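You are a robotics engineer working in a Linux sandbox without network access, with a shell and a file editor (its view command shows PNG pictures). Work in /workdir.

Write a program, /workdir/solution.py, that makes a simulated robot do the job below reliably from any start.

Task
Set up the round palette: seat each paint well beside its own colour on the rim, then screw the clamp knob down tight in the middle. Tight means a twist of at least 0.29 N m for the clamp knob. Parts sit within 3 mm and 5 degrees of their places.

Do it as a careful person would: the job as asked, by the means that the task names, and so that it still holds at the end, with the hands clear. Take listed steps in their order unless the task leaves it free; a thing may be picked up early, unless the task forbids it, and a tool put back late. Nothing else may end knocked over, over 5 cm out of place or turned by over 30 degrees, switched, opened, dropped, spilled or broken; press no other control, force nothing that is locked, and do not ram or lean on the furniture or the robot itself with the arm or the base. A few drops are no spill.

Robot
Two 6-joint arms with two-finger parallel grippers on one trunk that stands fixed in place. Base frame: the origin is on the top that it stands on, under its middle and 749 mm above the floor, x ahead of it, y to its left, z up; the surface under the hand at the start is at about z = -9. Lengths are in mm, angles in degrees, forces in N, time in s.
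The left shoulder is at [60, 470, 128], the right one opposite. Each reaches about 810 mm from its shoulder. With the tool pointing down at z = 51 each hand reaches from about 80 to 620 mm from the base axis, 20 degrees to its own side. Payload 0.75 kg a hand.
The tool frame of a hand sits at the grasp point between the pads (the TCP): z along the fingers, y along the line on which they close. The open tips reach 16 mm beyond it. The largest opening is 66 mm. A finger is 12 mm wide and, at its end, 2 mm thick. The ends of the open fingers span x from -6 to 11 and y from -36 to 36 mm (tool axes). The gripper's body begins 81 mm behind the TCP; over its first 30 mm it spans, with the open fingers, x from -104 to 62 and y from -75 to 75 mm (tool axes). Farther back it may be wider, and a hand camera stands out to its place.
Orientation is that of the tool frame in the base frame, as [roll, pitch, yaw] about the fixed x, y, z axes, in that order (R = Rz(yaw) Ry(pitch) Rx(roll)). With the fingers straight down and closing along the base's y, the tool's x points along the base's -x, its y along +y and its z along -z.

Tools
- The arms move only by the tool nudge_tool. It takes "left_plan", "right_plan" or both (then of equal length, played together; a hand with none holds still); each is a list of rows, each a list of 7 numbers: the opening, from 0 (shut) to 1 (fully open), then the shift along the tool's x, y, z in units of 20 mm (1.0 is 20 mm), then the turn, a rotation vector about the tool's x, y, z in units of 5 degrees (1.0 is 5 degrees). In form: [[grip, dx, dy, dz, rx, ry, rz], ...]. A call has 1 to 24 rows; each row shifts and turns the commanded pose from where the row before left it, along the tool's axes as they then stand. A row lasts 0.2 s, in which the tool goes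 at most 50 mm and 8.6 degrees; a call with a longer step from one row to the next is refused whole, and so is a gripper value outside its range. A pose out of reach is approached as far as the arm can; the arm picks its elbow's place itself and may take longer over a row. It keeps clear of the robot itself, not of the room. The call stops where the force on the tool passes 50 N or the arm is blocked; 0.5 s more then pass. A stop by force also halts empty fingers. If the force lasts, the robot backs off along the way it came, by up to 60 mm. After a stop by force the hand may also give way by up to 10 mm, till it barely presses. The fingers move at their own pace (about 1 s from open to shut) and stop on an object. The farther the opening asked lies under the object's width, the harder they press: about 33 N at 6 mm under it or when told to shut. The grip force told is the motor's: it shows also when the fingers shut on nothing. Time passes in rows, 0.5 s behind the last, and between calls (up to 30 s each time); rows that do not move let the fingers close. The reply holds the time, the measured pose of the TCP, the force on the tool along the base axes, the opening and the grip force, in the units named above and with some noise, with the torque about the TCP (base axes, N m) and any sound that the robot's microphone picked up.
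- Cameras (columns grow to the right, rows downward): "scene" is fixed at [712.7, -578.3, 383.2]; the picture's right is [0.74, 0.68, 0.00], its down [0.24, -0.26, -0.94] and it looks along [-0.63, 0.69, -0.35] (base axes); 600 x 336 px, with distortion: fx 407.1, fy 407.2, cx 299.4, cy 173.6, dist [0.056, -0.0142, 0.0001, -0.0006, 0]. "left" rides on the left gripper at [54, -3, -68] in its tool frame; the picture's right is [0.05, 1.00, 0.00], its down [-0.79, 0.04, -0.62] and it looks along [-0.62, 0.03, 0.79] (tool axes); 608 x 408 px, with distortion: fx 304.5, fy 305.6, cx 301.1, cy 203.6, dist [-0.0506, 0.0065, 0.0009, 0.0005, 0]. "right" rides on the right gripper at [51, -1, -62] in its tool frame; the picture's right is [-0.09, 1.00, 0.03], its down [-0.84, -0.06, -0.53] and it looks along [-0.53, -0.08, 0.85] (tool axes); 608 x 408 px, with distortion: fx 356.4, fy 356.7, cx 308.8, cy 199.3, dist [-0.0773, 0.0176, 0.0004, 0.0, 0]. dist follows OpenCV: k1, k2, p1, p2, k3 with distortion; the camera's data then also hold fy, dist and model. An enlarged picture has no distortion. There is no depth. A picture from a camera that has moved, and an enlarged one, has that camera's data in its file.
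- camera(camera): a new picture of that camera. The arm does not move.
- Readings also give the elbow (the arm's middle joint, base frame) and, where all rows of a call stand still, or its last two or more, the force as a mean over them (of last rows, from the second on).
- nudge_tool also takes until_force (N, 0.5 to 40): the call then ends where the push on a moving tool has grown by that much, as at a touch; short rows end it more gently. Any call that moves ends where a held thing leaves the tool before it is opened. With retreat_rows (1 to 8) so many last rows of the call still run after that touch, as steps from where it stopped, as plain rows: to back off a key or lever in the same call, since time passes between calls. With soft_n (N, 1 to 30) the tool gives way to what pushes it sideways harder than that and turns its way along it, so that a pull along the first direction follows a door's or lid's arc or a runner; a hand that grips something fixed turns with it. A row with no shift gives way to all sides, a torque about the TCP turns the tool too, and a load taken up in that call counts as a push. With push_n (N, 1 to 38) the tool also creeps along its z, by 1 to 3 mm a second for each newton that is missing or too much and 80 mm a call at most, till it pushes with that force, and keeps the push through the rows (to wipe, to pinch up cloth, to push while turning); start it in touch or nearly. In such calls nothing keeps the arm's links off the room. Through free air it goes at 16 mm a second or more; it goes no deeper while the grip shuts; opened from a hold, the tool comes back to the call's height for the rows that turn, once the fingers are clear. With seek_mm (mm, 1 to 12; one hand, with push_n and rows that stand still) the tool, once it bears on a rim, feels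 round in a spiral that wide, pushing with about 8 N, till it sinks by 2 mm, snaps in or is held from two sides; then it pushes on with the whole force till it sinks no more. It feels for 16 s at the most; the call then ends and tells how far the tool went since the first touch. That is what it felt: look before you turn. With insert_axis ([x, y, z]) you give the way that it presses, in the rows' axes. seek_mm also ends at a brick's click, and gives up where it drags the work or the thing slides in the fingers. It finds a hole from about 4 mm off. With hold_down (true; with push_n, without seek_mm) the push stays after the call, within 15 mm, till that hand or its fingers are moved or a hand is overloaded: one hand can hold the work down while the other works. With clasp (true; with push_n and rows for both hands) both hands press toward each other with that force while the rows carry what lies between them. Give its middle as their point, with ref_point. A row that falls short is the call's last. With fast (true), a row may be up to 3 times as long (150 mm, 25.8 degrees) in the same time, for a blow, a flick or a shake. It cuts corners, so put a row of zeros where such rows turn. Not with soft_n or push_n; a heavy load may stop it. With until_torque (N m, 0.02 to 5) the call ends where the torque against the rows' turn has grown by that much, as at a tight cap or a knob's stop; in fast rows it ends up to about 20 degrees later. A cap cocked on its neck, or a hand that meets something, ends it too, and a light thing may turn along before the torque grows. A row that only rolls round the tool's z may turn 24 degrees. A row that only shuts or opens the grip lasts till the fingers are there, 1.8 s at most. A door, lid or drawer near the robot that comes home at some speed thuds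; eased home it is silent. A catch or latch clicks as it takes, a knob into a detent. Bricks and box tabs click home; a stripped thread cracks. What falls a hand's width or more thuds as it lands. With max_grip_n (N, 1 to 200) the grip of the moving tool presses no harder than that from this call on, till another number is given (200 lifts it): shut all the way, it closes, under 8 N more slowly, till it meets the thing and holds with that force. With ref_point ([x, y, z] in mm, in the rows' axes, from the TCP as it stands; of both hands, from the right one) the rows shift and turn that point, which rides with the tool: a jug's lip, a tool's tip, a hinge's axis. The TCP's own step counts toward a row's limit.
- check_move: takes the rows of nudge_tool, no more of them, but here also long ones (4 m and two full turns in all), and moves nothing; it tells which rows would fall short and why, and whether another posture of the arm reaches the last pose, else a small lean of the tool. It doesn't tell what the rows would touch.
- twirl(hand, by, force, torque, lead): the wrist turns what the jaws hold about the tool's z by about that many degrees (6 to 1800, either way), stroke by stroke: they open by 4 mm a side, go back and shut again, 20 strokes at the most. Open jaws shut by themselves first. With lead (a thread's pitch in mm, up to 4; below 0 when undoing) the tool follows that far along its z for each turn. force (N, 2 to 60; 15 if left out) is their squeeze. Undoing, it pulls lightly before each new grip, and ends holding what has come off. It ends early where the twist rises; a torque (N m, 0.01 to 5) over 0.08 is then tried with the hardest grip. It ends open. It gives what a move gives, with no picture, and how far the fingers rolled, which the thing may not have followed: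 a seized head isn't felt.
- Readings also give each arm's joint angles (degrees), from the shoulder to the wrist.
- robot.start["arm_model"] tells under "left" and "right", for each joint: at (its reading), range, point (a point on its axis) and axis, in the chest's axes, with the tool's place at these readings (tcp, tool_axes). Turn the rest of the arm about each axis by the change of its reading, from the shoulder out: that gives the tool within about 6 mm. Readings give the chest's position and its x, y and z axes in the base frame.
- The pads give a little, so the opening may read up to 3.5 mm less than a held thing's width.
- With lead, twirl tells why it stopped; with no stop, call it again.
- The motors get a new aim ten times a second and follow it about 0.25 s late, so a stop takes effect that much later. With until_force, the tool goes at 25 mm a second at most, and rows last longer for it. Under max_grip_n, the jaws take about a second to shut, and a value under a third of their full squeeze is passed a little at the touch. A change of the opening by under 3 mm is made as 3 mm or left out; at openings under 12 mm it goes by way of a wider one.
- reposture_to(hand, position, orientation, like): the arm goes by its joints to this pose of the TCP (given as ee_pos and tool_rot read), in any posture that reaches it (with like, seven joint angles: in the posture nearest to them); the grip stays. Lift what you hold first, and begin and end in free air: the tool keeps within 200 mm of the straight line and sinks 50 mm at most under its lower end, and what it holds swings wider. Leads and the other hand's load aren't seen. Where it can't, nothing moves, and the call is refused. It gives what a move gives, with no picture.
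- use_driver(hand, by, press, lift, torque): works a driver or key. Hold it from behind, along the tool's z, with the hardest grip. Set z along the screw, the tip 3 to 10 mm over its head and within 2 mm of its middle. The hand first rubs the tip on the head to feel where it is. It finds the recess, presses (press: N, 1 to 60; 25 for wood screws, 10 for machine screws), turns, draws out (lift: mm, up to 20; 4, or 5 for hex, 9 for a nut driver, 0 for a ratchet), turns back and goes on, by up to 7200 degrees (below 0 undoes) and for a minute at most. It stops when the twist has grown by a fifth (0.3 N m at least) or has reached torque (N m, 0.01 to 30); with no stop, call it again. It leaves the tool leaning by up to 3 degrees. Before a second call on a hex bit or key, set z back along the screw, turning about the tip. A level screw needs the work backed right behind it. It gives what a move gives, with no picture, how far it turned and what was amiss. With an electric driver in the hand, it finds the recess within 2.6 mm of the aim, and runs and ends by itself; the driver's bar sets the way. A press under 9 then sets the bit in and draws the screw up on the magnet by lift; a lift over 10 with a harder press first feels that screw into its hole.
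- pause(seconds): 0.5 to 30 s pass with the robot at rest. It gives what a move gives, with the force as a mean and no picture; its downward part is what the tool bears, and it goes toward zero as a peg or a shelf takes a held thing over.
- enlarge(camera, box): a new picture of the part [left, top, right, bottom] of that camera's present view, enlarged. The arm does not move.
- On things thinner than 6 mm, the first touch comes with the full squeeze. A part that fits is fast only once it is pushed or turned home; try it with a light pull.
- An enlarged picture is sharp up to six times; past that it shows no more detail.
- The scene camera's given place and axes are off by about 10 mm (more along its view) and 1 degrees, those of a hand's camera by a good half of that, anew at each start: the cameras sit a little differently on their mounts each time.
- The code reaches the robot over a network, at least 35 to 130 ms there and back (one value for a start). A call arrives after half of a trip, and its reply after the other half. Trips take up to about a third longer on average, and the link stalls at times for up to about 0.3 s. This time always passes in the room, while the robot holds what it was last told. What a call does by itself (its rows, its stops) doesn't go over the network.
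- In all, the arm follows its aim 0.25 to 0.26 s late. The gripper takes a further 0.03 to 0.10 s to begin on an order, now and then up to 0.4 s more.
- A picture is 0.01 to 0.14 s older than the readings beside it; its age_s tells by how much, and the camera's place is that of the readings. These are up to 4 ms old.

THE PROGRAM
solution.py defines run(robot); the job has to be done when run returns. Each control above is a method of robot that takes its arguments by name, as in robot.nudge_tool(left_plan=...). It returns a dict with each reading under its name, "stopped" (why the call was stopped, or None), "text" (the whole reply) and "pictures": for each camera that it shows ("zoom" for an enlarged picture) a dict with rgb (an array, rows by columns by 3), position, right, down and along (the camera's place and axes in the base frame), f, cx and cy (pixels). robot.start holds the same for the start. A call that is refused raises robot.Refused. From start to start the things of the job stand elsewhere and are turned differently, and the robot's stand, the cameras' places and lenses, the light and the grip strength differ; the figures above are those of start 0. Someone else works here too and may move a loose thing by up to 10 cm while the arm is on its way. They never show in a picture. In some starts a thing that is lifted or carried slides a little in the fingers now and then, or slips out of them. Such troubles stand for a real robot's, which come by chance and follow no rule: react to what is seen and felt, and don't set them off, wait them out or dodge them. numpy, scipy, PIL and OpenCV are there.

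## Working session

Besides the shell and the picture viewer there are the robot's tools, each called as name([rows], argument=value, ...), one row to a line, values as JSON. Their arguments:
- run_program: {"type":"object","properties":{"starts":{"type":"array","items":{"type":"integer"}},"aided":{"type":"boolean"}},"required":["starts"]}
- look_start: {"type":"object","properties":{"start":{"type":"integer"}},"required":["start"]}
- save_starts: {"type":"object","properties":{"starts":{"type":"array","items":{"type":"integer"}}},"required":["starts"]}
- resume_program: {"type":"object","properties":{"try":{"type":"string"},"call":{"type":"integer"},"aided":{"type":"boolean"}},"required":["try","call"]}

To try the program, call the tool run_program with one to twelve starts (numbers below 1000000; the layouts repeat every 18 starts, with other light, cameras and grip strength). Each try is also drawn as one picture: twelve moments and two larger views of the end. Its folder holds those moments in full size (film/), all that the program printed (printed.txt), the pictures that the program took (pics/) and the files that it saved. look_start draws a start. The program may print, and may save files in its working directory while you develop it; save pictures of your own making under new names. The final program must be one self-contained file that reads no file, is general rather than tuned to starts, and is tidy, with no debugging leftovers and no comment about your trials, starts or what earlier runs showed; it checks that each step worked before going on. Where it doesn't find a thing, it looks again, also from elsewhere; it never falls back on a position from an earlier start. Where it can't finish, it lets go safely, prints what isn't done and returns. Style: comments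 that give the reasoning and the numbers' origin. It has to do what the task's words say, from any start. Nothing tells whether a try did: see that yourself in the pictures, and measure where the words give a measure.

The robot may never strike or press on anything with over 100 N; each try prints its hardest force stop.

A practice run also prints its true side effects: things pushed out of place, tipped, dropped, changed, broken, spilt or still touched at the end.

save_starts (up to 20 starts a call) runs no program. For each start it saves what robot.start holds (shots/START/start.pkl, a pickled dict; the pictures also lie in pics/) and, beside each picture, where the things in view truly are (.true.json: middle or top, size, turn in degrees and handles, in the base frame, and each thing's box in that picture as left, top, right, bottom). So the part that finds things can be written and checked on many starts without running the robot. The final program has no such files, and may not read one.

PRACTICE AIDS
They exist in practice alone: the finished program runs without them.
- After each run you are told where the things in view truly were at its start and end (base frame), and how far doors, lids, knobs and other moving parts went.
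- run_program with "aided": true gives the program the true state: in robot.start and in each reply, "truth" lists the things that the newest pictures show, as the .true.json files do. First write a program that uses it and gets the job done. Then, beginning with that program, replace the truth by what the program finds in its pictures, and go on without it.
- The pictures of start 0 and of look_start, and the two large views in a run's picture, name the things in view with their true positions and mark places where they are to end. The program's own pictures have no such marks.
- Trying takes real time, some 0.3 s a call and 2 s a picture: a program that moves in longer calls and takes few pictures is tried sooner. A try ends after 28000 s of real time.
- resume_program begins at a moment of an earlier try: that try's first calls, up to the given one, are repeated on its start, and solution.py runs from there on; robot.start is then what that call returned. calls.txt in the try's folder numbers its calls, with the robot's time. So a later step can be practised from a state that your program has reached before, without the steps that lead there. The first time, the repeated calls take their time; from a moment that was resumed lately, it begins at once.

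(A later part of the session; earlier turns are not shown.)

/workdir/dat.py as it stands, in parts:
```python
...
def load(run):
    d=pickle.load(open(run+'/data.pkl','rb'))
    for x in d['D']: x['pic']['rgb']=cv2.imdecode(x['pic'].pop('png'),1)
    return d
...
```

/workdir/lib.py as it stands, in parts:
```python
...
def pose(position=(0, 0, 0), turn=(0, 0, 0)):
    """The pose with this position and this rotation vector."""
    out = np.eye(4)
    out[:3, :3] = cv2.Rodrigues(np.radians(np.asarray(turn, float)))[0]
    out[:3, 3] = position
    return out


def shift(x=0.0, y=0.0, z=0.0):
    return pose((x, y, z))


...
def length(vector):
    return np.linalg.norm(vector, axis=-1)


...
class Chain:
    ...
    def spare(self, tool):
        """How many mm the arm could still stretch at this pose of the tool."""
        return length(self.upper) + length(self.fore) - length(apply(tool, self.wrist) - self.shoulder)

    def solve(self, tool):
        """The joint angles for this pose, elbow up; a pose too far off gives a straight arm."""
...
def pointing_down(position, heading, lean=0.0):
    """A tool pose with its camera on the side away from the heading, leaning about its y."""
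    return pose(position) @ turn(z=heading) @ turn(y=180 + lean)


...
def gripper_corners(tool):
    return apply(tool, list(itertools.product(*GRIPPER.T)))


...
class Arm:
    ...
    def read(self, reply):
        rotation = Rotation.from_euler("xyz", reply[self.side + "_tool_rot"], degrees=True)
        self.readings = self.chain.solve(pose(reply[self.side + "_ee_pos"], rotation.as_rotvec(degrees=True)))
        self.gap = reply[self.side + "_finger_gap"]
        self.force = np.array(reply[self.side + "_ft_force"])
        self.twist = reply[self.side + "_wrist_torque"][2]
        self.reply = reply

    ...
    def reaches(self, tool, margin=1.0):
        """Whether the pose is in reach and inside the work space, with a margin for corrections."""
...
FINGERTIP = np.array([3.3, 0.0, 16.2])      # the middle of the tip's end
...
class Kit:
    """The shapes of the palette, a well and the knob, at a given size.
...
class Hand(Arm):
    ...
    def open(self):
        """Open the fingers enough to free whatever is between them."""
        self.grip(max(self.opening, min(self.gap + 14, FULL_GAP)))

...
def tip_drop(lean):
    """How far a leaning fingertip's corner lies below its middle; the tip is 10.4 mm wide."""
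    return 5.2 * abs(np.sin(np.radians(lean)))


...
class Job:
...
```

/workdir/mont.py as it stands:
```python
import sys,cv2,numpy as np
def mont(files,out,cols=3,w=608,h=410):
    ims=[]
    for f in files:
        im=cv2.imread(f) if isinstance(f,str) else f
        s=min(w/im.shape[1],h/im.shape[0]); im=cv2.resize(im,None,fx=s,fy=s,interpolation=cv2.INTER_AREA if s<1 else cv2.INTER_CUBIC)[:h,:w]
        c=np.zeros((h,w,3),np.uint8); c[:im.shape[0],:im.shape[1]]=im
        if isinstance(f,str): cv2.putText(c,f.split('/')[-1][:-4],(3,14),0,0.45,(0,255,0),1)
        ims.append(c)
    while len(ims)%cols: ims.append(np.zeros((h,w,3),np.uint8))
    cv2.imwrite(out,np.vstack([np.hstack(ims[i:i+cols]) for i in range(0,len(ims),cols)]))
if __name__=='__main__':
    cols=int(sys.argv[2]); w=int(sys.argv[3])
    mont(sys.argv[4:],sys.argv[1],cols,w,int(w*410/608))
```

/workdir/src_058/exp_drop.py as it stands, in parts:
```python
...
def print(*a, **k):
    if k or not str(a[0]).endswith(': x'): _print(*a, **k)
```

run_program(starts=[66,67,68,69,70,71,72,73,74,75,76,77])

```text
start 66: the program ran to its end; ended at 745 s after 559 calls; force stops 0; side effects: none; picture: runs/059_start66/film.png
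truly, at the start (base frame, mm): round palette middle [215.0, -6.0, 23.0], turned -70.0 degrees; scarlet paint well middle [150.0, 205.0, 15.0], turned 24.0 degrees; gamboge paint well middle [241.0, -210.0, 15.0], turned 26.0 degrees; lemon yellow paint well middle [467.0, -44.0, 9.0], turned 88.0 degrees; phthalo blue paint well middle [426.0, 165.0, 9.0], turned 175.0 degrees; ultramarine paint well middle [234.0, 297.0, 15.0], turned -165.0 degrees; permanent rose paint well middle [332.0, -260.0, 15.0], turned -65.0 degrees; clamp knob middle [269.0, -292.0, 16.0], turned -152.0 degrees; knob tray middle [306.0, -222.0, 4.0], turned -74.0 degrees; well tray middle [190.0, 257.0, 4.0], turned -71.0 degrees
truly, at the end (base frame, mm): round palette middle [215.0, -8.0, 23.0], turned -72.0 degrees; scarlet paint well middle [262.0, -18.0, 26.0], turned -103.0 degrees; gamboge paint well middle [229.0, -53.0, 26.0], turned -162.0 degrees; lemon yellow paint well middle [183.0, -43.0, 26.0], turned 138.0 degrees; phthalo blue paint well middle [168.0, 2.0, 26.0], turned 79.0 degrees; ultramarine paint well middle [200.0, 37.0, 26.0], turned 18.0 degrees; permanent rose paint well middle [246.0, 27.0, 26.0], turned -42.0 degrees; clamp knob middle [215.0, -8.0, 51.0], turned -12.0 degrees; knob tray middle [306.0, -222.0, 4.0], turned -74.0 degrees; well tray middle [190.0, 257.0, 4.0], turned -71.0 degrees; sample pan tin middle [403.0, -693.0, 6.0], turned 23.0 degrees
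Done: six wells are seated and the knob is tight.

start 67: the program ran to its end; ended at 727 s after 580 calls; force stops 0; side effects: none; picture: runs/059_start67/film.png
truly, at the start (base frame, mm): round palette middle [287.0, 23.0, 22.0], turned -99.0 degrees; scarlet paint well middle [264.0, 218.0, 15.0], turned -156.0 degrees; gamboge paint well middle [279.0, 309.0, 15.0], turned 96.0 degrees; lemon yellow paint well middle [549.0, -120.0, 9.0], turned -129.0 degrees; phthalo blue paint well middle [364.0, -251.0, 15.0], turned -46.0 degrees; ultramarine paint well middle [270.0, -209.0, 15.0], turned 21.0 degrees; permanent rose paint well middle [367.0, 213.0, 15.0], turned 44.0 degrees; clamp knob middle [276.0, -396.0, 10.0], turned -82.0 degrees; well tray middle [311.0, 262.0, 5.0], turned -86.0 degrees; knob tray middle [350.0, -200.0, 5.0], turned -84.0 degrees
truly, at the end (base frame, mm): round palette middle [282.0, 23.0, 22.0], turned -102.0 degrees; scarlet paint well middle [315.0, -7.0, 25.0], turned -132.0 degrees; gamboge paint well middle [272.0, -20.0, 25.0], turned 167.0 degrees; lemon yellow paint well middle [241.0, 10.0, 25.0], turned 108.0 degrees; phthalo blue paint well middle [250.0, 54.0, 25.0], turned 48.0 degrees; ultramarine paint well middle [292.0, 67.0, 25.0], turned -12.0 degrees; permanent rose paint well middle [325.0, 37.0, 25.0], turned -72.0 degrees; clamp knob middle [282.0, 23.0, 48.0], turned 138.0 degrees; well tray middle [311.0, 262.0, 5.0], turned -86.0 degrees; knob tray middle [350.0, -200.0, 5.0], turned -84.0 degrees; sample pan tin middle [260.0, -712.0, 8.0], turned 13.0 degrees
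Setback: the left arm did not get there: stopped in row 1 (left hand): the held thing left the tool; the commanded pose is now the measured one
Done: six wells are seated and the knob is tight.

start 68: the program ran to its end; ended at 643 s after 328 calls; force stops 0; side effects: none; picture: runs/059_start68/film.png
truly, at the start (base frame, mm): round palette middle [251.0, 27.0, 17.0], turned -83.0 degrees; scarlet paint well middle [294.0, -247.0, 8.0], turned -99.0 degrees; gamboge paint well middle [277.0, 336.0, 8.0], turned 15.0 degrees; lemon yellow paint well middle [197.0, 232.0, 8.0], turned 1.0 degrees; phthalo blue paint well middle [489.0, 75.0, 3.0], turned -103.0 degrees; ultramarine paint well middle [402.0, -166.0, 8.0], turned -168.0 degrees; permanent rose paint well middle [263.0, -166.0, 8.0], turned -180.0 degrees; clamp knob middle [244.0, -355.0, 3.0], turned -173.0 degrees; knob tray middle [322.0, -201.0, -3.0], turned -91.0 degrees; well tray middle [264.0, 282.0, -3.0], turned -86.0 degrees
truly, at the end (base frame, mm): round palette middle [251.0, 27.0, 17.0], turned -83.0 degrees; scarlet paint well middle [295.0, 7.0, 20.0], turned -114.0 degrees; gamboge paint well middle [256.0, -20.0, 20.0], turned -173.0 degrees; lemon yellow paint well middle [212.0, -2.0, 20.0], turned 127.0 degrees; phthalo blue paint well middle [574.0, 23.0, 3.0], turned -103.0 degrees; ultramarine paint well middle [246.0, 73.0, 20.0], turned 7.0 degrees; permanent rose paint well middle [289.0, 56.0, 20.0], turned -53.0 degrees; clamp knob middle [244.0, -355.0, 3.0], turned -173.0 degrees; well tray middle [264.0, 282.0, -3.0], turned -86.0 degrees; knob tray middle [322.0, -201.0, -3.0], turned -91.0 degrees
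Setback: neither hand can bring the phthalo blue well from [582.  21.] to its place
Setback: the left arm did not get there: stopped in row 12 (left hand): the held thing left the tool; the commanded pose is now the measured one
Setback: neither hand can bring the phthalo blue well from [583.  21.] to its place
Setback: neither hand can bring the phthalo blue well from [577.  19.] to its place
Setback: neither hand can bring the phthalo blue well from [578.  19.] to its place
Setback: neither hand can bring the phthalo blue well from [578.  19.] to its place
Setback: neither hand can bring the phthalo blue well from [579.  21.] to its place
Setback: neither hand can bring the phthalo blue well from [579.  20.] to its place
Setback: neither hand can bring the phthalo blue well from [578.  20.] to its place
Setback: neither hand can bring the phthalo blue well from [579.  20.] to its place
Setback: neither hand can bring the phthalo blue well from [579.  21.] to its place
Not done: the phthalo blue well is not seated; the clamp knob is not tight

start 69: the program ran to its end; ended at 645 s after 512 calls; force stops 0; side effects: none; picture: runs/059_start69/film.png
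truly, at the start (base frame, mm): round palette middle [178.0, -20.0, 25.0], turned -91.0 degrees; scarlet paint well middle [282.0, 139.0, 17.0], turned -30.0 degrees; gamboge paint well middle [127.0, -169.0, 17.0], turned 140.0 degrees; lemon yellow paint well middle [176.0, -313.0, 17.0], turned -80.0 degrees; phthalo blue paint well middle [381.0, 147.0, 11.0], turned -61.0 degrees; ultramarine paint well middle [249.0, -212.0, 17.0], turned -22.0 degrees; permanent rose paint well middle [180.0, 216.0, 17.0], turned -176.0 degrees; clamp knob middle [72.0, -288.0, 17.0], turned -167.0 degrees; well tray middle [251.0, 214.0, 6.0], turned -15.0 degrees; knob tray middle [181.0, -244.0, 6.0], turned -99.0 degrees
truly, at the end (base frame, mm): round palette middle [178.0, -22.0, 25.0], turned -91.0 degrees; scarlet paint well middle [218.0, -47.0, 28.0], turned -122.0 degrees; gamboge paint well middle [177.0, -69.0, 28.0], turned 178.0 degrees; lemon yellow paint well middle [137.0, -44.0, 28.0], turned 118.0 degrees; phthalo blue paint well middle [138.0, 2.0, 28.0], turned 59.0 degrees; ultramarine paint well middle [179.0, 25.0, 28.0], turned -2.0 degrees; permanent rose paint well middle [219.0, 1.0, 28.0], turned -62.0 degrees; clamp knob middle [178.0, -22.0, 52.0], turned 159.0 degrees; knob tray middle [181.0, -244.0, 6.0], turned -99.0 degrees; well tray middle [251.0, 214.0, 6.0], turned -15.0 degrees
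Done: six wells are seated and the knob is tight.

start 70: the program ran to its end; ended at 686 s after 533 calls; force stops 0; side effects: none; picture: runs/059_start70/film.png
truly, at the start (base frame, mm): round palette middle [201.0, 58.0, 20.0], turned -97.0 degrees; scarlet paint well middle [143.0, -107.0, 13.0], turned -75.0 degrees; gamboge paint well middle [171.0, -224.0, 13.0], turned -138.0 degrees; lemon yellow paint well middle [348.0, -207.0, 7.0], turned -170.0 degrees; phthalo blue paint well middle [381.0, 186.0, 13.0], turned -178.0 degrees; ultramarine paint well middle [290.0, 304.0, 13.0], turned 2.0 degrees; permanent rose paint well middle [268.0, 214.0, 13.0], turned 156.0 degrees; clamp knob middle [124.0, -322.0, 8.0], turned 19.0 degrees; well tray middle [320.0, 245.0, 3.0], turned -103.0 degrees; knob tray middle [203.0, -182.0, 3.0], turned -106.0 degrees
truly, at the end (base frame, mm): round palette middle [199.0, 61.0, 20.0], turned -100.0 degrees; scarlet paint well middle [231.0, 33.0, 22.0], turned -130.0 degrees; gamboge paint well middle [191.0, 20.0, 22.0], turned 170.0 degrees; lemon yellow paint well middle [159.0, 47.0, 22.0], turned 109.0 degrees; phthalo blue paint well middle [166.0, 89.0, 22.0], turned 51.0 degrees; ultramarine paint well middle [207.0, 103.0, 22.0], turned -10.0 degrees; permanent rose paint well middle [239.0, 76.0, 22.0], turned -70.0 degrees; clamp knob middle [199.0, 61.0, 44.0], turned 133.0 degrees; well tray middle [320.0, 245.0, 3.0], turned -103.0 degrees; knob tray middle [203.0, -182.0, 3.0], turned -106.0 degrees
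Done: six wells are seated and the knob is tight.

start 71: the program ran to its end; ended at 489 s after 320 calls; force stops 0; side effects: none; picture: runs/059_start71/film.png
truly, at the start (base frame, mm): round palette middle [274.0, 53.0, 22.0], turned -107.0 degrees; scarlet paint well middle [319.0, 345.0, 16.0], turned 175.0 degrees; gamboge paint well middle [275.0, 245.0, 16.0], turned 22.0 degrees; lemon yellow paint well middle [588.0, -69.0, 10.0], turned -112.0 degrees; phthalo blue paint well middle [437.0, 127.0, 10.0], turned 130.0 degrees; ultramarine paint well middle [279.0, -149.0, 16.0], turned -133.0 degrees; permanent rose paint well middle [365.0, -228.0, 16.0], turned 124.0 degrees; clamp knob middle [372.0, -335.0, 10.0], turned -82.0 degrees; knob tray middle [342.0, -177.0, 6.0], turned -88.0 degrees; well tray middle [336.0, 306.0, 6.0], turned -93.0 degrees
truly, at the end (base frame, mm): round palette middle [274.0, 55.0, 22.0], turned -106.0 degrees; scarlet paint well middle [304.0, 24.0, 25.0], turned -136.0 degrees; gamboge paint well middle [262.0, 15.0, 25.0], turned 165.0 degrees; lemon yellow paint well middle [588.0, -69.0, 10.0], turned -112.0 degrees; phthalo blue paint well middle [245.0, 85.0, 25.0], turned 45.0 degrees; ultramarine paint well middle [285.0, 96.0, 25.0], turned -15.0 degrees; permanent rose paint well middle [314.0, 65.0, 25.0], turned -76.0 degrees; clamp knob middle [372.0, -335.0, 10.0], turned -82.0 degrees; well tray middle [336.0, 306.0, 6.0], turned -93.0 degrees; sample pan tin middle [263.0, -663.0, 9.0], turned -13.0 degrees; knob tray middle [342.0, -177.0, 6.0], turned -88.0 degrees
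Setback: neither hand can bring the lemon yellow well from [590. -76.] to its place
Setback: neither hand can bring the lemon yellow well from [590. -76.] to its place
Setback: neither hand can bring the lemon yellow well from [591. -76.] to its place
Setback: neither hand can bring the lemon yellow well from [589. -74.] to its place
Setback: neither hand can bring the lemon yellow well from [591. -75.] to its place
Setback: neither hand can bring the lemon yellow well from [587. -71.] to its place
Setback: neither hand can bring the lemon yellow well from [590. -74.] to its place
Setback: neither hand can bring the lemon yellow well from [591. -75.] to its place
Setback: neither hand can bring the lemon yellow well from [590. -73.] to its place
Setback: neither hand can bring the lemon yellow well from [590. -74.] to its place
Setback: neither hand can bring the lemon yellow well from [590. -73.] to its place
Not done: the lemon yellow well is not seated; the clamp knob is not tight

start 72: the program ran to its end; ended at 750 s after 598 calls; force stops 0; side effects: none; picture: runs/059_start72/film.png
truly, at the start (base frame, mm): round palette middle [266.0, 30.0, 15.0], turned -66.0 degrees; scarlet paint well middle [229.0, -157.0, 8.0], turned -90.0 degrees; gamboge paint well middle [318.0, -206.0, 8.0], turned 156.0 degrees; lemon yellow paint well middle [501.0, -93.0, 2.0], turned -92.0 degrees; phthalo blue paint well middle [206.0, 241.0, 8.0], turned 118.0 degrees; ultramarine paint well middle [260.0, 355.0, 8.0], turned 80.0 degrees; permanent rose paint well middle [353.0, 254.0, 8.0], turned 9.0 degrees; clamp knob middle [224.0, -239.0, 9.0], turned 128.0 degrees; knob tray middle [307.0, -181.0, -2.0], turned -78.0 degrees; well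 tray middle [266.0, 299.0, -2.0], turned -77.0 degrees
truly, at the end (base frame, mm): round palette middle [262.0, 30.0, 15.0], turned -67.0 degrees; scarlet paint well middle [306.0, 24.0, 18.0], turned -97.0 degrees; gamboge paint well middle [279.0, -10.0, 18.0], turned -156.0 degrees; lemon yellow paint well middle [237.0, -4.0, 18.0], turned 143.0 degrees; phthalo blue paint well middle [220.0, 35.0, 18.0], turned 84.0 degrees; ultramarine paint well middle [246.0, 69.0, 18.0], turned 23.0 degrees; permanent rose paint well middle [288.0, 64.0, 18.0], turned -36.0 degrees; clamp knob middle [262.0, 30.0, 40.0], turned 81.0 degrees; well tray middle [266.0, 299.0, -2.0], turned -77.0 degrees; knob tray middle [307.0, -181.0, -2.0], turned -78.0 degrees; sample pan tin middle [281.0, -733.0, 26.0], turned 75.0 degrees
Done: six wells are seated and the knob is tight.

start 73: the program ran to its end; ended at 774 s after 583 calls; force stops 0; side effects: none; picture: runs/059_start73/film.png
truly, at the start (base frame, mm): round palette middle [240.0, 13.0, 22.0], turned -31.0 degrees; scarlet paint well middle [334.0, 159.0, 14.0], turned 102.0 degrees; gamboge paint well middle [327.0, 300.0, 14.0], turned -47.0 degrees; lemon yellow paint well middle [269.0, -235.0, 14.0], turned -109.0 degrees; phthalo blue paint well middle [158.0, -174.0, 14.0], turned 19.0 degrees; ultramarine paint well middle [227.0, 241.0, 14.0], turned -14.0 degrees; permanent rose paint well middle [162.0, -278.0, 14.0], turned -50.0 degrees; clamp knob middle [163.0, -362.0, 9.0], turned 11.0 degrees; knob tray middle [199.0, -214.0, 3.0], turned -103.0 degrees; well tray middle [295.0, 245.0, 3.0], turned -114.0 degrees
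truly, at the end (base frame, mm): round palette middle [237.0, 13.0, 22.0], turned -32.0 degrees; scarlet paint well middle [277.0, 34.0, 25.0], turned -62.0 degrees; gamboge paint well middle [276.0, -12.0, 25.0], turned -122.0 degrees; lemon yellow paint well middle [235.0, -33.0, 25.0], turned 178.0 degrees; phthalo blue paint well middle [197.0, -8.0, 25.0], turned 118.0 degrees; ultramarine paint well middle [199.0, 38.0, 25.0], turned 58.0 degrees; permanent rose paint well middle [239.0, 59.0, 25.0], turned -2.0 degrees; clamp knob middle [237.0, 13.0, 48.0], turned 50.0 degrees; well tray middle [295.0, 245.0, 3.0], turned -114.0 degrees; knob tray middle [199.0, -214.0, 3.0], turned -103.0 degrees
Done: six wells are seated and the knob is tight.

start 74: the program ran to its end; ended at 863 s after 683 calls; force stops 0; side effects: none; picture: runs/059_start74/film.png
truly, at the start (base frame, mm): round palette middle [274.0, 63.0, 14.0], turned -84.0 degrees; scarlet paint well middle [257.0, 247.0, 7.0], turned 158.0 degrees; gamboge paint well middle [204.0, -105.0, 7.0], turned -102.0 degrees; lemon yellow paint well middle [335.0, 350.0, 7.0], turned 23.0 degrees; phthalo blue paint well middle [457.0, 136.0, 1.0], turned 38.0 degrees; ultramarine paint well middle [286.0, -231.0, 7.0], turned -3.0 degrees; permanent rose paint well middle [323.0, -121.0, 7.0], turned -120.0 degrees; clamp knob middle [87.0, -287.0, 2.0], turned 21.0 degrees; well tray middle [321.0, 303.0, -2.0], turned -100.0 degrees; knob tray middle [264.0, -175.0, -2.0], turned -95.0 degrees
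truly, at the end (base frame, mm): round palette middle [187.0, 54.0, 14.0], turned -90.0 degrees; scarlet paint well middle [223.0, 33.0, 16.0], turned -120.0 degrees; gamboge paint well middle [186.0, 12.0, 16.0], turned 180.0 degrees; lemon yellow paint well middle [151.0, 33.0, 16.0], turned 120.0 degrees; phthalo blue paint well middle [151.0, 75.0, 16.0], turned 60.0 degrees; ultramarine paint well middle [187.0, 95.0, 16.0], turned 0.0 degrees; permanent rose paint well middle [223.0, 74.0, 16.0], turned -60.0 degrees; clamp knob middle [187.0, 54.0, 37.0], turned 12.0 degrees; well tray middle [321.0, 303.0, -2.0], turned -100.0 degrees; knob tray middle [264.0, -175.0, -2.0], turned -95.0 degrees
Looking again: the pictures do not agree on where the palette is
Done: six wells are seated and the knob is tight.

start 75: the program ran to its end; ended at 684 s after 574 calls; force stops 0; side effects: none; picture: runs/059_start75/film.png
truly, at the start (base frame, mm): round palette middle [198.0, 23.0, 22.0], turned -80.0 degrees; scarlet paint well middle [154.0, -166.0, 15.0], turned -76.0 degrees; gamboge paint well middle [112.0, 245.0, 15.0], turned 98.0 degrees; lemon yellow paint well middle [424.0, -150.0, 9.0], turned -130.0 degrees; phthalo blue paint well middle [273.0, 209.0, 15.0], turned 28.0 degrees; ultramarine paint well middle [169.0, 312.0, 15.0], turned 43.0 degrees; permanent rose paint well middle [272.0, -248.0, 15.0], turned 21.0 degrees; clamp knob middle [198.0, -274.0, 16.0], turned -117.0 degrees; well tray middle [173.0, 262.0, 4.0], turned -90.0 degrees; knob tray middle [254.0, -197.0, 4.0], turned -82.0 degrees
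truly, at the end (base frame, mm): round palette middle [197.0, 20.0, 22.0], turned -81.0 degrees; scarlet paint well middle [240.0, 3.0, 25.0], turned -111.0 degrees; gamboge paint well middle [204.0, -24.0, 25.0], turned -171.0 degrees; lemon yellow paint well middle [161.0, -8.0, 25.0], turned 129.0 degrees; phthalo blue paint well middle [156.0, 36.0, 25.0], turned 69.0 degrees; ultramarine paint well middle [191.0, 65.0, 25.0], turned 9.0 degrees; permanent rose paint well middle [233.0, 49.0, 25.0], turned -51.0 degrees; clamp knob middle [197.0, 20.0, 48.0], turned 52.0 degrees; well tray middle [173.0, 262.0, 4.0], turned -90.0 degrees; knob tray middle [254.0, -198.0, 4.0], turned -82.0 degrees
Done: six wells are seated and the knob is tight.

start 76: the program ran to its end; ended at 710 s after 574 calls; force stops 0; side effects: none; picture: runs/059_start76/film.png
truly, at the start (base frame, mm): round palette middle [232.0, -62.0, 19.0], turned -106.0 degrees; scarlet paint well middle [191.0, -231.0, 13.0], turned -156.0 degrees; gamboge paint well middle [226.0, 135.0, 13.0], turned 101.0 degrees; lemon yellow paint well middle [317.0, -240.0, 13.0], turned -7.0 degrees; phthalo blue paint well middle [278.0, 225.0, 13.0], turned 153.0 degrees; ultramarine paint well middle [256.0, -315.0, 13.0], turned -5.0 degrees; permanent rose paint well middle [304.0, 132.0, 13.0], turned -43.0 degrees; clamp knob middle [181.0, -329.0, 14.0], turned 144.0 degrees; well tray middle [286.0, 178.0, 3.0], turned -89.0 degrees; knob tray middle [258.0, -275.0, 3.0], turned -87.0 degrees
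truly, at the end (base frame, mm): round palette middle [232.0, -62.0, 19.0], turned -105.0 degrees; scarlet paint well middle [260.0, -91.0, 22.0], turned -135.0 degrees; gamboge paint well middle [221.0, -102.0, 22.0], turned 164.0 degrees; lemon yellow paint well middle [192.0, -72.0, 22.0], turned 105.0 degrees; phthalo blue paint well middle [203.0, -33.0, 22.0], turned 45.0 degrees; ultramarine paint well middle [244.0, -22.0, 22.0], turned -15.0 degrees; permanent rose paint well middle [272.0, -52.0, 22.0], turned -76.0 degrees; clamp knob middle [232.0, -62.0, 43.0], turned 144.0 degrees; knob tray middle [258.0, -275.0, 3.0], turned -87.0 degrees; well tray middle [286.0, 178.0, 3.0], turned -89.0 degrees
Done: six wells are seated and the knob is tight.

start 77: the program ran to its end; ended at 768 s after 613 calls; force stops 0; side effects: none; picture: runs/059_start77/film.png
truly, at the start (base frame, mm): round palette middle [257.0, -7.0, 15.0], turned -98.0 degrees; scarlet paint well middle [216.0, 219.0, 8.0], turned -160.0 degrees; gamboge paint well middle [307.0, 286.0, 8.0], turned -72.0 degrees; lemon yellow paint well middle [309.0, -288.0, 8.0], turned 120.0 degrees; phthalo blue paint well middle [464.0, 191.0, 2.0], turned 76.0 degrees; ultramarine paint well middle [243.0, -184.0, 8.0], turned -111.0 degrees; permanent rose paint well middle [364.0, -181.0, 8.0], turned 122.0 degrees; clamp knob middle [226.0, -289.0, 8.0], turned 169.0 degrees; knob tray middle [296.0, -238.0, -3.0], turned -94.0 degrees; well tray middle [264.0, 240.0, -3.0], turned -88.0 degrees
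truly, at the end (base frame, mm): round palette middle [254.0, -16.0, 15.0], turned -97.0 degrees; scarlet paint well middle [289.0, -43.0, 18.0], turned -127.0 degrees; gamboge paint well middle [248.0, -59.0, 18.0], turned 173.0 degrees; lemon yellow paint well middle [214.0, -32.0, 18.0], turned 114.0 degrees; phthalo blue paint well middle [219.0, 11.0, 18.0], turned 52.0 degrees; ultramarine paint well middle [260.0, 27.0, 18.0], turned -7.0 degrees; permanent rose paint well middle [295.0, 1.0, 18.0], turned -67.0 degrees; clamp knob middle [254.0, -16.0, 40.0], turned 70.0 degrees; knob tray middle [296.0, -238.0, -3.0], turned -94.0 degrees; well tray middle [264.0, 240.0, -3.0], turned -88.0 degrees
Done: six wells are seated and the knob is tight.
```

```bash
cd /workdir; cat replay.py | head -40; cat reach1.py | head -30; grep -n "== the lemon" runs/049_start53/notes.txt; ls runs/059_start71 runs/059_start71/film
```

```text
#!/usr/bin/env python3
"""./replay.py SOLUTION RUN lastshot : exact replay; dumps the inputs of see_palette to /tmp/sp_RUN.pkl"""
import sys,os,pickle,cv2,numpy as np,copy
sol,run,last=sys.argv[1],sys.argv[2],int(sys.argv[3])
d=pickle.load(open(f'/workdir/runs/{run}/dbg.pkl','rb'))
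os.makedirs('/tmp/rp/'+run,exist_ok=True);os.chdir('/tmp/rp/'+run)
G={'__name__':'sol'};exec(open(sol).read(),G)
class Stop(BaseException): pass
class Fake:
    class Refused(Exception): pass
    def __init__(s):
        s.log=iter(d['log']);s.n=0;s.start=dict(d['start'],pictures={})
        for h in G['SIDES']:
            x=[x for x in d['shots'] if x['side']==h][0]
            a=G['Arm'](s,h);T=a.tool@np.linalg.inv(a.chain.forward(x['readings']))@G['camera_pose'](x['pic'])
            s.start['pictures'][h]=dict(position=T[:3,3],right=T[:3,0],down=T[:3,1],along=T[:3,2])
    def camera(s,camera):
        if s.n>last: raise Stop
        x=d['shots'][s.n];s.n+=1;assert x['side']==camera
        return dict(pictures={camera:dict(x['pic'],rgb=cv2.imdecode(x['png'],1))})
    def __getattr__(s,n):
        def f(**k):
            m,_,o,i=next(s.log);assert m==n and i==s.n,(m,n,i,s.n);return o
        return f
S=[];old=G['Scene'].see_palette
def sp(self,view):
    v=self.without_loose(view)
    S.append(dict(i=view.index,frame=view.frame,clear=np.packbits(v.clear),palette=self.palette.copy(),size=self.kit.size,pockets=self.pockets,seated=[w.pocket for w in self.seated()],pic=d['shots'][view.index]['pic'],png=d['shots'][view.index]['png']))
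    r=old(self,view);S[-1]['after']=self.palette.copy();return r
G['Scene'].see_palette=sp
try: G['_run'](Fake())
except (Stop,AssertionError) as e: print(run,repr(e))
pickle.dump(S,open(f'/tmp/sp_{run}.pkl','wb'));print(run,len(S))
from dat import *
L=pickle.load(open('layouts.pkl','rb'))
class R: start=pickle.load(open('shots/0/start.pkl','rb'))
J=Job(R)
print(J.hands[0].chain.limits)
order=['scarlet','permanent rose','ultramarine','phthalo blue','lemon yellow','gamboge']
for k in range(18):
    T=L[k];p=T['round palette'];kit=J.kit=Kit(p['size'][0]/190)
    J.palette=pose([*p['centre'][:2],p['foot_top_z'][0]+kit.rim_height],(0,0,p['yaw']+60))
    out=[]
    for i,n in enumerate(order):
        t=T[n+' paint well'];w=pose([*t['centre'][:2],t['foot_top_z'][1]],(0,0,t['yaw']+90));seat=J.palette@kit.seat(i)
        heel=shift(kit.corners[1,0],0,-kit.well_height)
        dip=lambda o,u,t:seat@shift(o,0,kit.pocket_depth+u)@heel@turn(y=-t)@inverse(heel)
        ok=[(abs(l),h.side[0]) for h in J.hands for f in(0,180) for l in(0,12,-12,22,-22) if all(h.reaches(q@J.grasp(f,l)) for q in (w,shift(z=60)@w,dip(4,50,10),dip(4,2,10),seat))]
        pick=[(abs(l),h.side[0]) for h in J.hands for f in(0,180) for l in(0,12,-12,22,-22) if all(h.reaches(q@J.grasp(f,l)) for q in (w,shift(z=60)@w))]
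        put=[(abs(l),h.side[0]) for h in J.hands for f in(0,180) for l in(0,12,-12,22,-22) if all(h.reaches(q@J.grasp(f,l)) for q in (dip(4,50,10),dip(4,2,10),seat))]
        out.append('%s%d'%(min(ok)[::-1]) if ok else f"NONE{t['centre'][:2]} pick{sorted(set(pick))[:2]} put{sorted(set(put))[:2]}")
    print(k,p['centre'][:2],p['size'][0],*out,'knob',T['clamp knob']['centre'][:2],[t['tilt'] for t in T.values() if t['tilt']], [n for n in T if 'well' not in n and 'knob' not in n and 'palette' not in n])
12:[17] == the lemon yellow well right 171.81 [-8.5 15.2 11.7] lean 32.00 pocket 0 spare 25.15 99.43
34:[26] == the lemon yellow well left 2.37 [22.2  3.3  9.6] lean 0.00 pocket 3 spare 100.83 125.84
runs/059_start71:
calls.txt
film
film.png
pics
printed.txt
solution.py

runs/059_start71/film:
00_0s.png
01_28s.png
02_50s.png
03_78s.png
04_125s.png
05_149s.png
06_189s.png
07_222s.png
08_277s.png
09_341s.png
10_406s.png
11_489s.png
```

View /workdir/runs/059_start68/film.png

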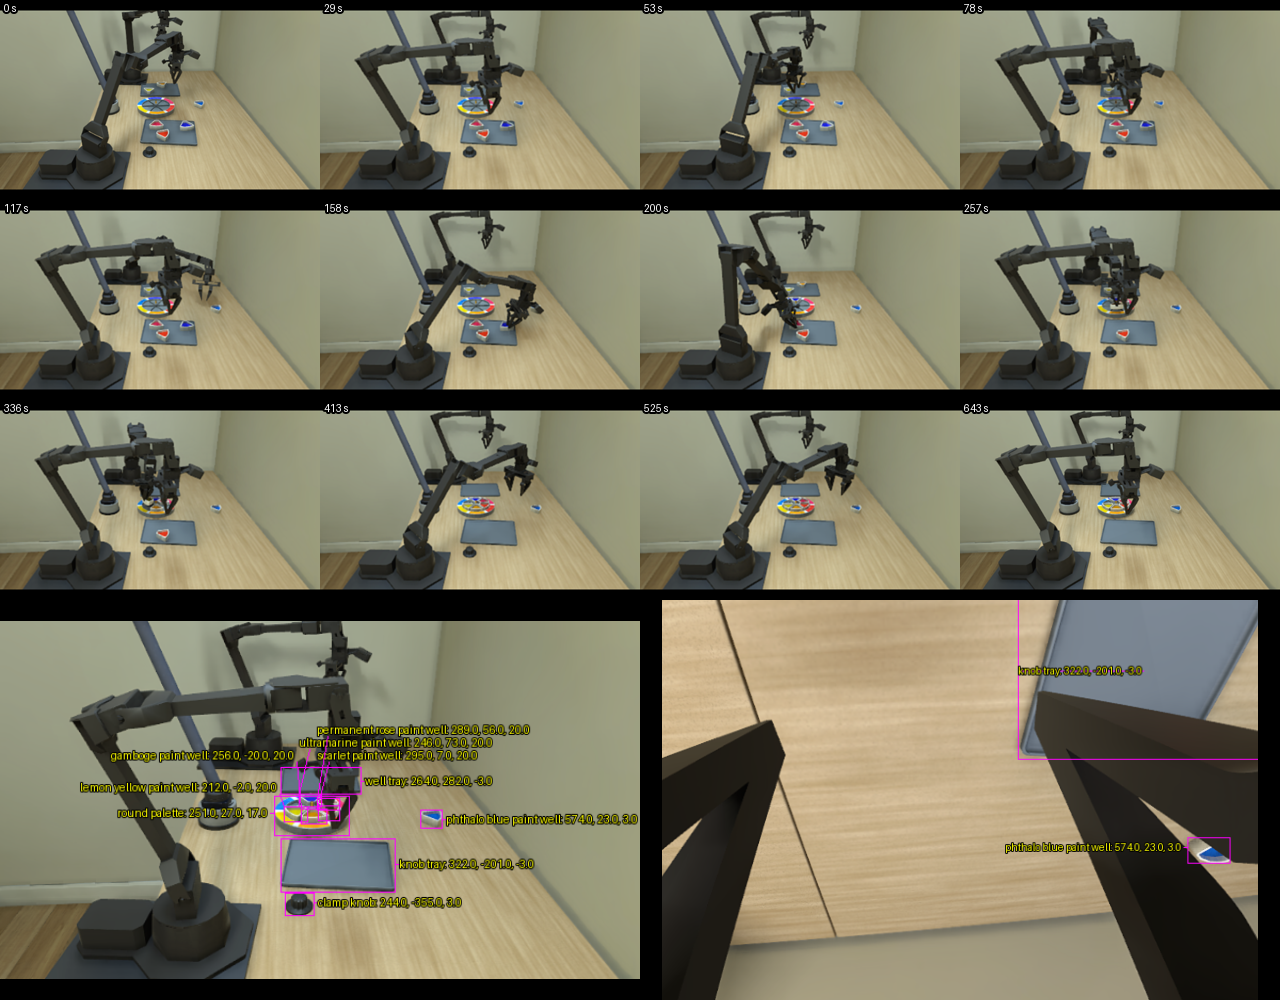

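```bash
cd /workdir && cat > reach2.py <<'E'
from dat import *
import sys
class R: start=pickle.load(open('shots/0/start.pkl','rb'))
J=Job(R);kit=Kit();sc=J.scene
print(J.hands[0].chain.limits, J.hands[0].chain.wrist, length(J.hands[0].chain.upper), length(J.hands[0].chain.fore))
for h in J.hands: h.cruise=-9+24.7+23.4+46
def why(h,tool):
    a=h.chain.solve(tool);room=np.minimum(a-h.chain.limits[:,0],h.chain.limits[:,1]-a)
    return 'spare %.0f pitch %.0f room %.0f x %.0f low %.0f'%(h.chain.spare(tool),a[4],room.min(),gripper_corners(tool)[:,0].max(),gripper_corners(tool)[:,2].min())
def grasps(leans):
    c=kit.corners
    for (p,hd),flip,lean in itertools.product(((c[3],90),(c[:2].mean(0),-30),(c[-2:].mean(0),30)),(0,180),leans):
        yield (hd+flip,lean),pointing_down(p-[0,0,kit.paint_depth-2-tip_drop(lean)],hd+flip,lean)@pose(-FINGERTIP)
if __name__=='__main__':
  for p,yaw in (((590,-76,21),-112),((580,21,14),-103)):
    f=pose(p,(0,0,yaw+90));print(p)
    for h in J.hands:
        for k,g in grasps((32,-32,42,-42,52,-52)):
            if h.chain.spare(f@g)>-5 and abs(h.chain.solve(f@g)[5])<175: print(' ',h.side,k,why(h,f@g),'|',why(h,shift(z=60)@f@g))
E
python3 reach2.py
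```

```text
[[-175.  175.]
 [-104.   70.]
 [   2.  178.]
 [-175.  175.]
 [-105.  126.]
 [-175.  175.]] [   0.01   -0.   -199.74] 305.89550503399033 299.932925835094
(590, -76, 21)
  left (-30, -52) spare 7 pitch 32 room 3 x 632 low 32 | spare 2 pitch 42 room 4 x 632 low 92
  left (150, 52) spare 12 pitch 29 room 4 x 614 low -7 | spare 7 pitch 38 room 5 x 614 low 53
  right (90, -32) spare 19 pitch 59 room 13 x 696 low 68 | spare 8 pitch 69 room 14 x 696 low 128
  right (90, -42) spare 44 pitch 46 room 18 x 687 low 50 | spare 36 pitch 52 room 22 x 687 low 110
  right (90, -52) spare 66 pitch 39 room 21 x 677 low 32 | spare 59 pitch 43 room 26 x 677 low 92
  right (270, 32) spare 24 pitch 57 room 14 x 680 low 42 | spare 13 pitch 66 room 16 x 680 low 102
  right (270, 42) spare 48 pitch 45 room 19 x 673 low 18 | spare 40 pitch 51 room 23 x 673 low 78
  right (270, 52) spare 69 pitch 38 room 21 x 666 low -7 | spare 63 pitch 42 room 26 x 666 low 53
  right (30, -32) spare 21 pitch 57 room 13 x 643 low 68 | spare 10 pitch 67 room 15 x 643 low 128
  right (30, -42) spare 47 pitch 43 room 19 x 619 low 50 | spare 39 pitch 50 room 23 x 619 low 110
  right (30, -52) spare 70 pitch 35 room 21 x 594 low 32 | spare 64 pitch 39 room 27 x 594 low 92
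  right (210, 32) spare 26 pitch 55 room 15 x 602 low 42 | spare 15 pitch 64 room 17 x 602 low 102
  right (210, 42) spare 52 pitch 42 room 20 x 583 low 18 | spare 43 pitch 48 room 24 x 583 low 78
  right (210, 52) spare 73 pitch 35 room 22 x 564 low -7 | spare 68 pitch 39 room 27 x 564 low 53
(580, 21, 14)
  left (-30, -32) spare 21 pitch 49 room 13 x 652 low 61 | spare 11 pitch 59 room 14 x 652 low 121
  left (-30, -42) spare 53 pitch 28 room 20 x 634 low 43 | spare 45 pitch 36 room 24 x 634 low 103
  left (-30, -52) spare 81 pitch 10 room 23 x 616 low 25 | spare 75 pitch 17 room 28 x 616 low 85
  left (150, 52) spare 85 pitch 8 room 0 x 594 low -14 | spare 80 pitch 16 room -2 x 594 low 46
  left (30, -42) spare -4 pitch 79 room -5 x 617 low 43 | spare -11 pitch 83 room 1 x 617 low 103
  left (30, -52) spare 7 pitch 70 room 1 x 593 low 25 | spare 2 pitch 76 room 3 x 593 low 85
  left (210, 42) spare -2 pitch 79 room -5 x 582 low 11 | spare -9 pitch 83 room 1 x 582 low 71
  left (210, 52) spare 8 pitch 70 room 2 x 564 low -14 | spare 4 pitch 75 room 5 x 564 low 46
  right (90, -52) spare 7 pitch 51 room 2 x 673 low 25 | spare 2 pitch 58 room 3 x 673 low 85
  right (270, 52) spare 10 pitch 49 room 3 x 667 low -14 | spare 6 pitch 55 room 6 x 667 low 46
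  right (30, -42) spare -2 pitch 60 room -5 x 617 low 43 | spare -10 pitch 65 room 1 x 617 low 103
  right (30, -52) spare 21 pitch 40 room 8 x 593 low 25 | spare 16 pitch 45 room 12 x 593 low 85
  right (210, 42) spare 2 pitch 55 room -0 x 582 low 11 | spare -5 pitch 65 room 1 x 582 low 71
  right (210, 52) spare 24 pitch 39 room 9 x 564 low -14 | spare 20 pitch 44 room 13 x 564 low 46
```

```bash
cd /workdir && python3 - <<'E'
import glob,re,pickle,numpy as np
for f in sorted(glob.glob('runs/0[45]*/notes.txt')):
    t=open(f).read()
    for m in re.finditer(r'== the (.*?) well (\w+) (\S+) \[(.*?)\] lean ([23]2)\.00 pocket (\w+)(.*?)(?=\] == |\Z)',t,re.S):
        z=float(m[4].split()[2]);s=re.findall(r'spot.*?\] ([\d.]+)',m[7])[:2];h=re.findall(r'held.*?\] ([\d.]+)',m[7])[:6]
        print(f[5:16],m[1][:6],m[2][0],m[5],'z',z,'pk',m[6],s,h,'TROUBLE' in m[7])
L=pickle.load(open('layouts.pkl','rb'))
for k in range(18):
    T=L[k];print(k,[(t['centre'][:2],t['size'][:2],t['yaw']) for n,t in T.items() if 'tray' in n],[t['centre'][:2] for n,t in T.items() if 'paint' in n and t['centre'][0]>420])
E
```

```text
046_start2/ perman r 22 z 11.9 pk 1 ['1.00', '1.00'] ['0.99', '0.94', '0.99', '0.99', '0.98', '0.97'] False
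046_start2/ ultram r 22 z 11.9 pk 2 ['0.99', '0.99'] [] False
046_start2/ ultram r 22 z 11.9 pk 2 ['1.00', '1.00'] ['1.00', '0.98', '1.00', '1.00', '1.00', '1.00'] False
046_start4/ gambog r 22 z 9.3 pk 4 ['0.98', '0.98'] ['0.91', '0.80', '0.90', '0.90', '0.84', '0.90'] False
047_start10 perman r 32 z 11.3 pk 2 ['0.98', '0.98'] ['0.85', '0.78', '0.90', '0.90', '0.92', '0.92'] False
047_start10 scarle l 22 z 11.2 pk 1 ['0.99', '0.99'] ['0.89', '0.92', '0.92', '0.95', '0.98', '0.92'] False
047_start10 phthal l 22 z 8.8 pk 4 ['1.00', '1.00'] ['0.96', '0.99', '0.98', '1.00', '0.99', '0.98'] False
047_start2/ perman r 22 z 11.9 pk 1 ['1.00', '1.00'] ['0.98', '0.93', '0.99', '0.99', '0.97', '0.95'] False
047_start2/ ultram r 22 z 11.9 pk 2 ['0.99', '1.00'] ['0.99', '0.95', '0.99', '0.99', '0.98', '0.98'] FalseTraceback (most recent call last):
  File "<stdin>", line 5, in <module>
ValueError: could not convert string to float: '9.4]'
```

```bash
cd /workdir && python3 - <<'E'
import glob,re,pickle,numpy as np
for f in sorted(glob.glob('runs/0[45]*/notes.txt')):
    t=open(f).read()
    for m in re.finditer(r'== the ([a-z ]*?) well (\w+) (\S+) \[([^\]]*?)\] lean ([23]2)\.00 pocket (\w+)(.*?)(?=\] == |\Z)',t,re.S):
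        z=float(m[4].split()[2]);s=re.findall(r'spot.*?\] ([\d.]+)',m[7])[:2];h=re.findall(r'held.*?\] ([\d.]+)',m[7])[:6]
        if m[5]=='32' or z<10: print(f[5:16],m[1][:6],m[2][0],m[5],'z',z,'pk',m[6],*s,'|',*h,'TROUBLE' in m[7])
L=pickle.load(open('layouts.pkl','rb'))
for k in range(18):
    T=L[k];print(k,[(t['centre'][:2],t['size'][:2],t['yaw']) for n,t in T.items() if 'tray' in n],[t['centre'][:2] for n,t in T.items() if 'paint' in n and t['centre'][0]>420])
E
```

```text
046_start4/ gambog r 22 z 9.3 pk 4 0.98 0.98 | 0.91 0.80 0.90 0.90 0.84 0.90 False
047_start10 perman r 32 z 11.3 pk 2 0.98 0.98 | 0.85 0.78 0.90 0.90 0.92 0.92 False
047_start10 phthal l 22 z 8.8 pk 4 1.00 1.00 | 0.96 0.99 0.98 1.00 0.99 0.98 False
047_start9/ lemon  l 22 z 8.9 pk 1 0.94 0.96 | 0.98 0.95 0.98 0.86 0.94 0.93 False
049_start47 perman r 22 z 8.3 pk 1 0.98 1.00 | 0.98 0.92 0.94 0.95 0.98 1.00 False
049_start50 phthal l 22 z 8.0 pk 3 0.99 0.98 | 0.96 0.94 0.92 0.91 1.00 1.00 False
049_start50 ultram r 22 z 8.0 pk 2 0.98 0.93 | 0.97 0.94 0.94 0.97 0.94 0.97 False
049_start50 perman r 22 z 8.0 pk 1 0.96 0.98 | 0.96 0.91 0.83 0.95 0.97 0.97 False
049_start53 lemon  r 32 z 11.7 pk 0 0.99 0.99 | 1.00 0.93 0.97 0.98 0.98 1.00 False
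052_start56 ultram r 22 z 9.4 pk 2 0.93 0.99 | 0.99 0.66 0.71 0.96 0.94 0.94 False
052_start58 gambog r 22 z 9.3 pk 4 0.97 0.99 | 0.89 0.87 0.92 0.89 0.93 0.87 False
052_start63 lemon  l 22 z 8.9 pk 1 1.00 0.97 | 0.98 0.86 0.92 0.92 0.91 0.92 False
052_start64 perman r 32 z 11.3 pk 2 0.99 1.00 | False
052_start64 perman r 32 z 11.3 pk 2 0.97 0.98 | 0.90 0.86 0.95 0.93 0.94 0.98 False
052_start64 phthal l 22 z 8.8 pk 4 0.97 0.96 | 0.94 0.78 0.93 0.97 0.99 0.97 False
052_start65 perman r 22 z 8.4 pk 1 0.97 1.00 | 0.99 0.98 0.97 0.98 0.99 0.99 False
056_start47 perman r 22 z 8.3 pk 1 0.99 1.00 | 0.99 0.94 0.93 0.92 0.94 0.97 False
056_start50 phthal l 22 z 8.0 pk 3 0.99 0.98 | 0.99 0.96 0.96 0.97 1.00 0.97 False
056_start50 ultram r 22 z 8.0 pk 2 0.98 0.92 | 0.99 0.94 0.94 0.94 0.97 0.96 False
056_start50 perman r 22 z 8.0 pk 1 0.99 0.99 | 0.95 0.89 0.92 0.93 0.95 0.93 False
057_start47 perman r 22 z 8.3 pk 1 0.99 1.00 | 0.99 0.94 0.97 0.98 0.99 0.99 False
057_start50 phthal l 22 z 8.0 pk 3 1.00 0.98 | 0.97 0.95 0.96 0.93 0.96 0.99 False
057_start50 ultram r 22 z 8.0 pk 2 0.99 0.83 | 0.97 0.94 0.97 0.97 0.94 0.94 False
057_start50 perman r 22 z 8.0 pk 1 0.99 0.99 | 0.92 0.91 0.93 0.89 0.90 0.88 False
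058_start47 perman r 22 z 8.3 pk 1 0.97 1.00 | 0.99 0.93 0.95 0.95 1.00 0.97 False
058_start50 phthal l 22 z 8.0 pk 3 0.98 0.98 | 0.99 0.95 0.96 0.94 0.97 1.00 False
058_start50 ultram r 22 z 8.0 pk 2 1.00 0.82 | 0.97 0.92 0.94 0.74 0.93 0.95 False
058_start50 perman r 22 z 8.0 pk 1 0.98 0.99 | 0.97 0.90 0.86 0.94 0.93 0.94 False
0 [([307.0, -181.0], [192.0, 249.0], -78.0), ([266.0, 299.0], [192.0, 249.0], -77.0)] [[501.0, -93.0]]
1 [([295.0, 245.0], [215.0, 246.0], -114.0), ([199.0, -214.0], [215.0, 246.0], -103.0)] []
2 [([264.0, -175.0], [196.0, 236.0], -95.0), ([321.0, 303.0], [196.0, 236.0], -100.0)] [[457.0, 136.0]]
3 [([254.0, -197.0], [200.0, 253.0], -82.0), ([173.0, 262.0], [200.0, 253.0], -90.0)] [[424.0, -150.0]]
4 [([286.0, 178.0], [210.0, 231.0], -89.0), ([258.0, -275.0], [210.0, 231.0], -87.0)] []
5 [([296.0, -238.0], [211.0, 245.0], -94.0), ([264.0, 240.0], [211.0, 245.0], -88.0)] [[464.0, 191.0]]
6 [([223.0, 246.0], [212.0, 255.0], -80.0), ([274.0, -210.0], [212.0, 255.0], -81.0)] []
7 [([213.0, -196.0], [194.0, 246.0], -87.0), ([176.0, 270.0], [194.0, 246.0], -86.0)] [[426.0, 80.0]]
8 [([204.0, -267.0], [212.0, 263.0], 83.0), ([184.0, 188.0], [212.0, 263.0], 93.0)] []
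9 [([240.0, -196.0], [203.0, 243.0], 91.0), ([139.0, 265.0], [203.0, 243.0], 99.0)] []
10 [([190.0, -180.0], [215.0, 246.0], -100.0), ([293.0, 291.0], [215.0, 246.0], -100.0)] [[529.0, 51.0]]
11 [([235.0, -201.0], [201.0, 232.0], -88.0), ([261.0, 276.0], [201.0, 232.0], -86.0)] []
12 [([306.0, -222.0], [205.0, 234.0], -74.0), ([190.0, 257.0], [205.0, 234.0], -71.0)] [[467.0, -44.0], [426.0, 165.0]]
13 [([311.0, 262.0], [213.0, 264.0], -86.0), ([350.0, -200.0], [213.0, 264.0], -85.0)] [[549.0, -120.0]]
14 [([322.0, -201.0], [192.0, 245.0], -91.0), ([264.0, 282.0], [192.0, 245.0], -86.0)] [[489.0, 75.0]]
15 [([251.0, 214.0], [202.0, 264.0], -15.0), ([181.0, -244.0], [202.0, 264.0], -99.0)] []
16 [([320.0, 245.0], [202.0, 242.0], -103.0), ([203.0, -182.0], [202.0, 242.0], -106.0)] []
17 [([336.0, 306.0], [197.0, 250.0], -93.0), ([342.0, -177.0], [197.0, 250.0], -88.0)] [[588.0, -69.0], [437.0, 127.0]]
```

```bash
cd /workdir && cat > reach3.py <<'E'
from reach2 import *
def ok(h,t,low):
    return h.reaches(t) and h.reaches(shift(z=60)@t,0) and gripper_corners(t)[:,2].min()>-9+low
LE=(0,12,-12,22,-22,32,-32,42,-42,-52)
G=list(grasps(LE))
for p in ((520,0),(550,0),(575,0),(600,0),(620,0),(575,50),(600,50),(575,100),(600,100),(575,150),(600,150),(550,250),(580,200),(540,300)):
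    res=[]
    for yaw in range(0,360,10):
        f=pose((*p,14),(0,0,yaw))
        res.append({k[1] for h in J.hands for k,g in G if h.chain.spare(f@g)>10 and ok(h,f@g,12)})
    print(p,*['%s:%3.0f%%'%(n,100*np.mean([bool(r&set(LE[:c])-set(x)) for r in res])) for n,c,x in (('..+32',6,()),('-32',7,()),('+42 no-32',8,(-32,)),('+42',8,()),('-42',9,()),('-52',10,()))])
E
python3 reach3.py
```

```text
[[-175.  175.]
 [-104.   70.]
 [   2.  178.]
 [-175.  175.]
 [-105.  126.]
 [-175.  175.]] [   0.01   -0.   -199.74] 305.89550503399033 299.932925835094
(520, 0) ..+32:100% -32:100% +42 no-32:100% +42:100% -42:100% -52:100%
(550, 0) ..+32:100% -32:100% +42 no-32:100% +42:100% -42:100% -52:100%
(575, 0) ..+32: 64% -32: 81% +42 no-32:100% +42:100% -42:100% -52:100%
(600, 0) ..+32:  8% -32:  8% +42 no-32: 94% +42: 94% -42: 94% -52:100%
(620, 0) ..+32:  0% -32:  0% +42 no-32: 42% +42: 42% -42: 42% -52: 72%
(575, 50) ..+32: 75% -32: 81% +42 no-32: 97% +42: 97% -42: 97% -52:100%
(600, 50) ..+32: 56% -32: 56% +42 no-32: 81% +42: 81% -42: 86% -52: 92%
(575, 100) ..+32:100% -32:100% +42 no-32:100% +42:100% -42:100% -52:100%
(600, 100) ..+32: 78% -32: 78% +42 no-32: 92% +42: 92% -42: 92% -52: 92%
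(575, 150) ..+32:100% -32:100% +42 no-32:100% +42:100% -42:100% -52:100%
(600, 150) ..+32: 92% -32: 92% +42 no-32:100% +42:100% -42:100% -52:100%
(550, 250) ..+32:100% -32:100% +42 no-32:100% +42:100% -42:100% -52:100%
(580, 200) ..+32:100% -32:100% +42 no-32:100% +42:100% -42:100% -52:100%
(540, 300) ..+32:100% -32:100% +42 no-32:100% +42:100% -42:100% -52:100%
```

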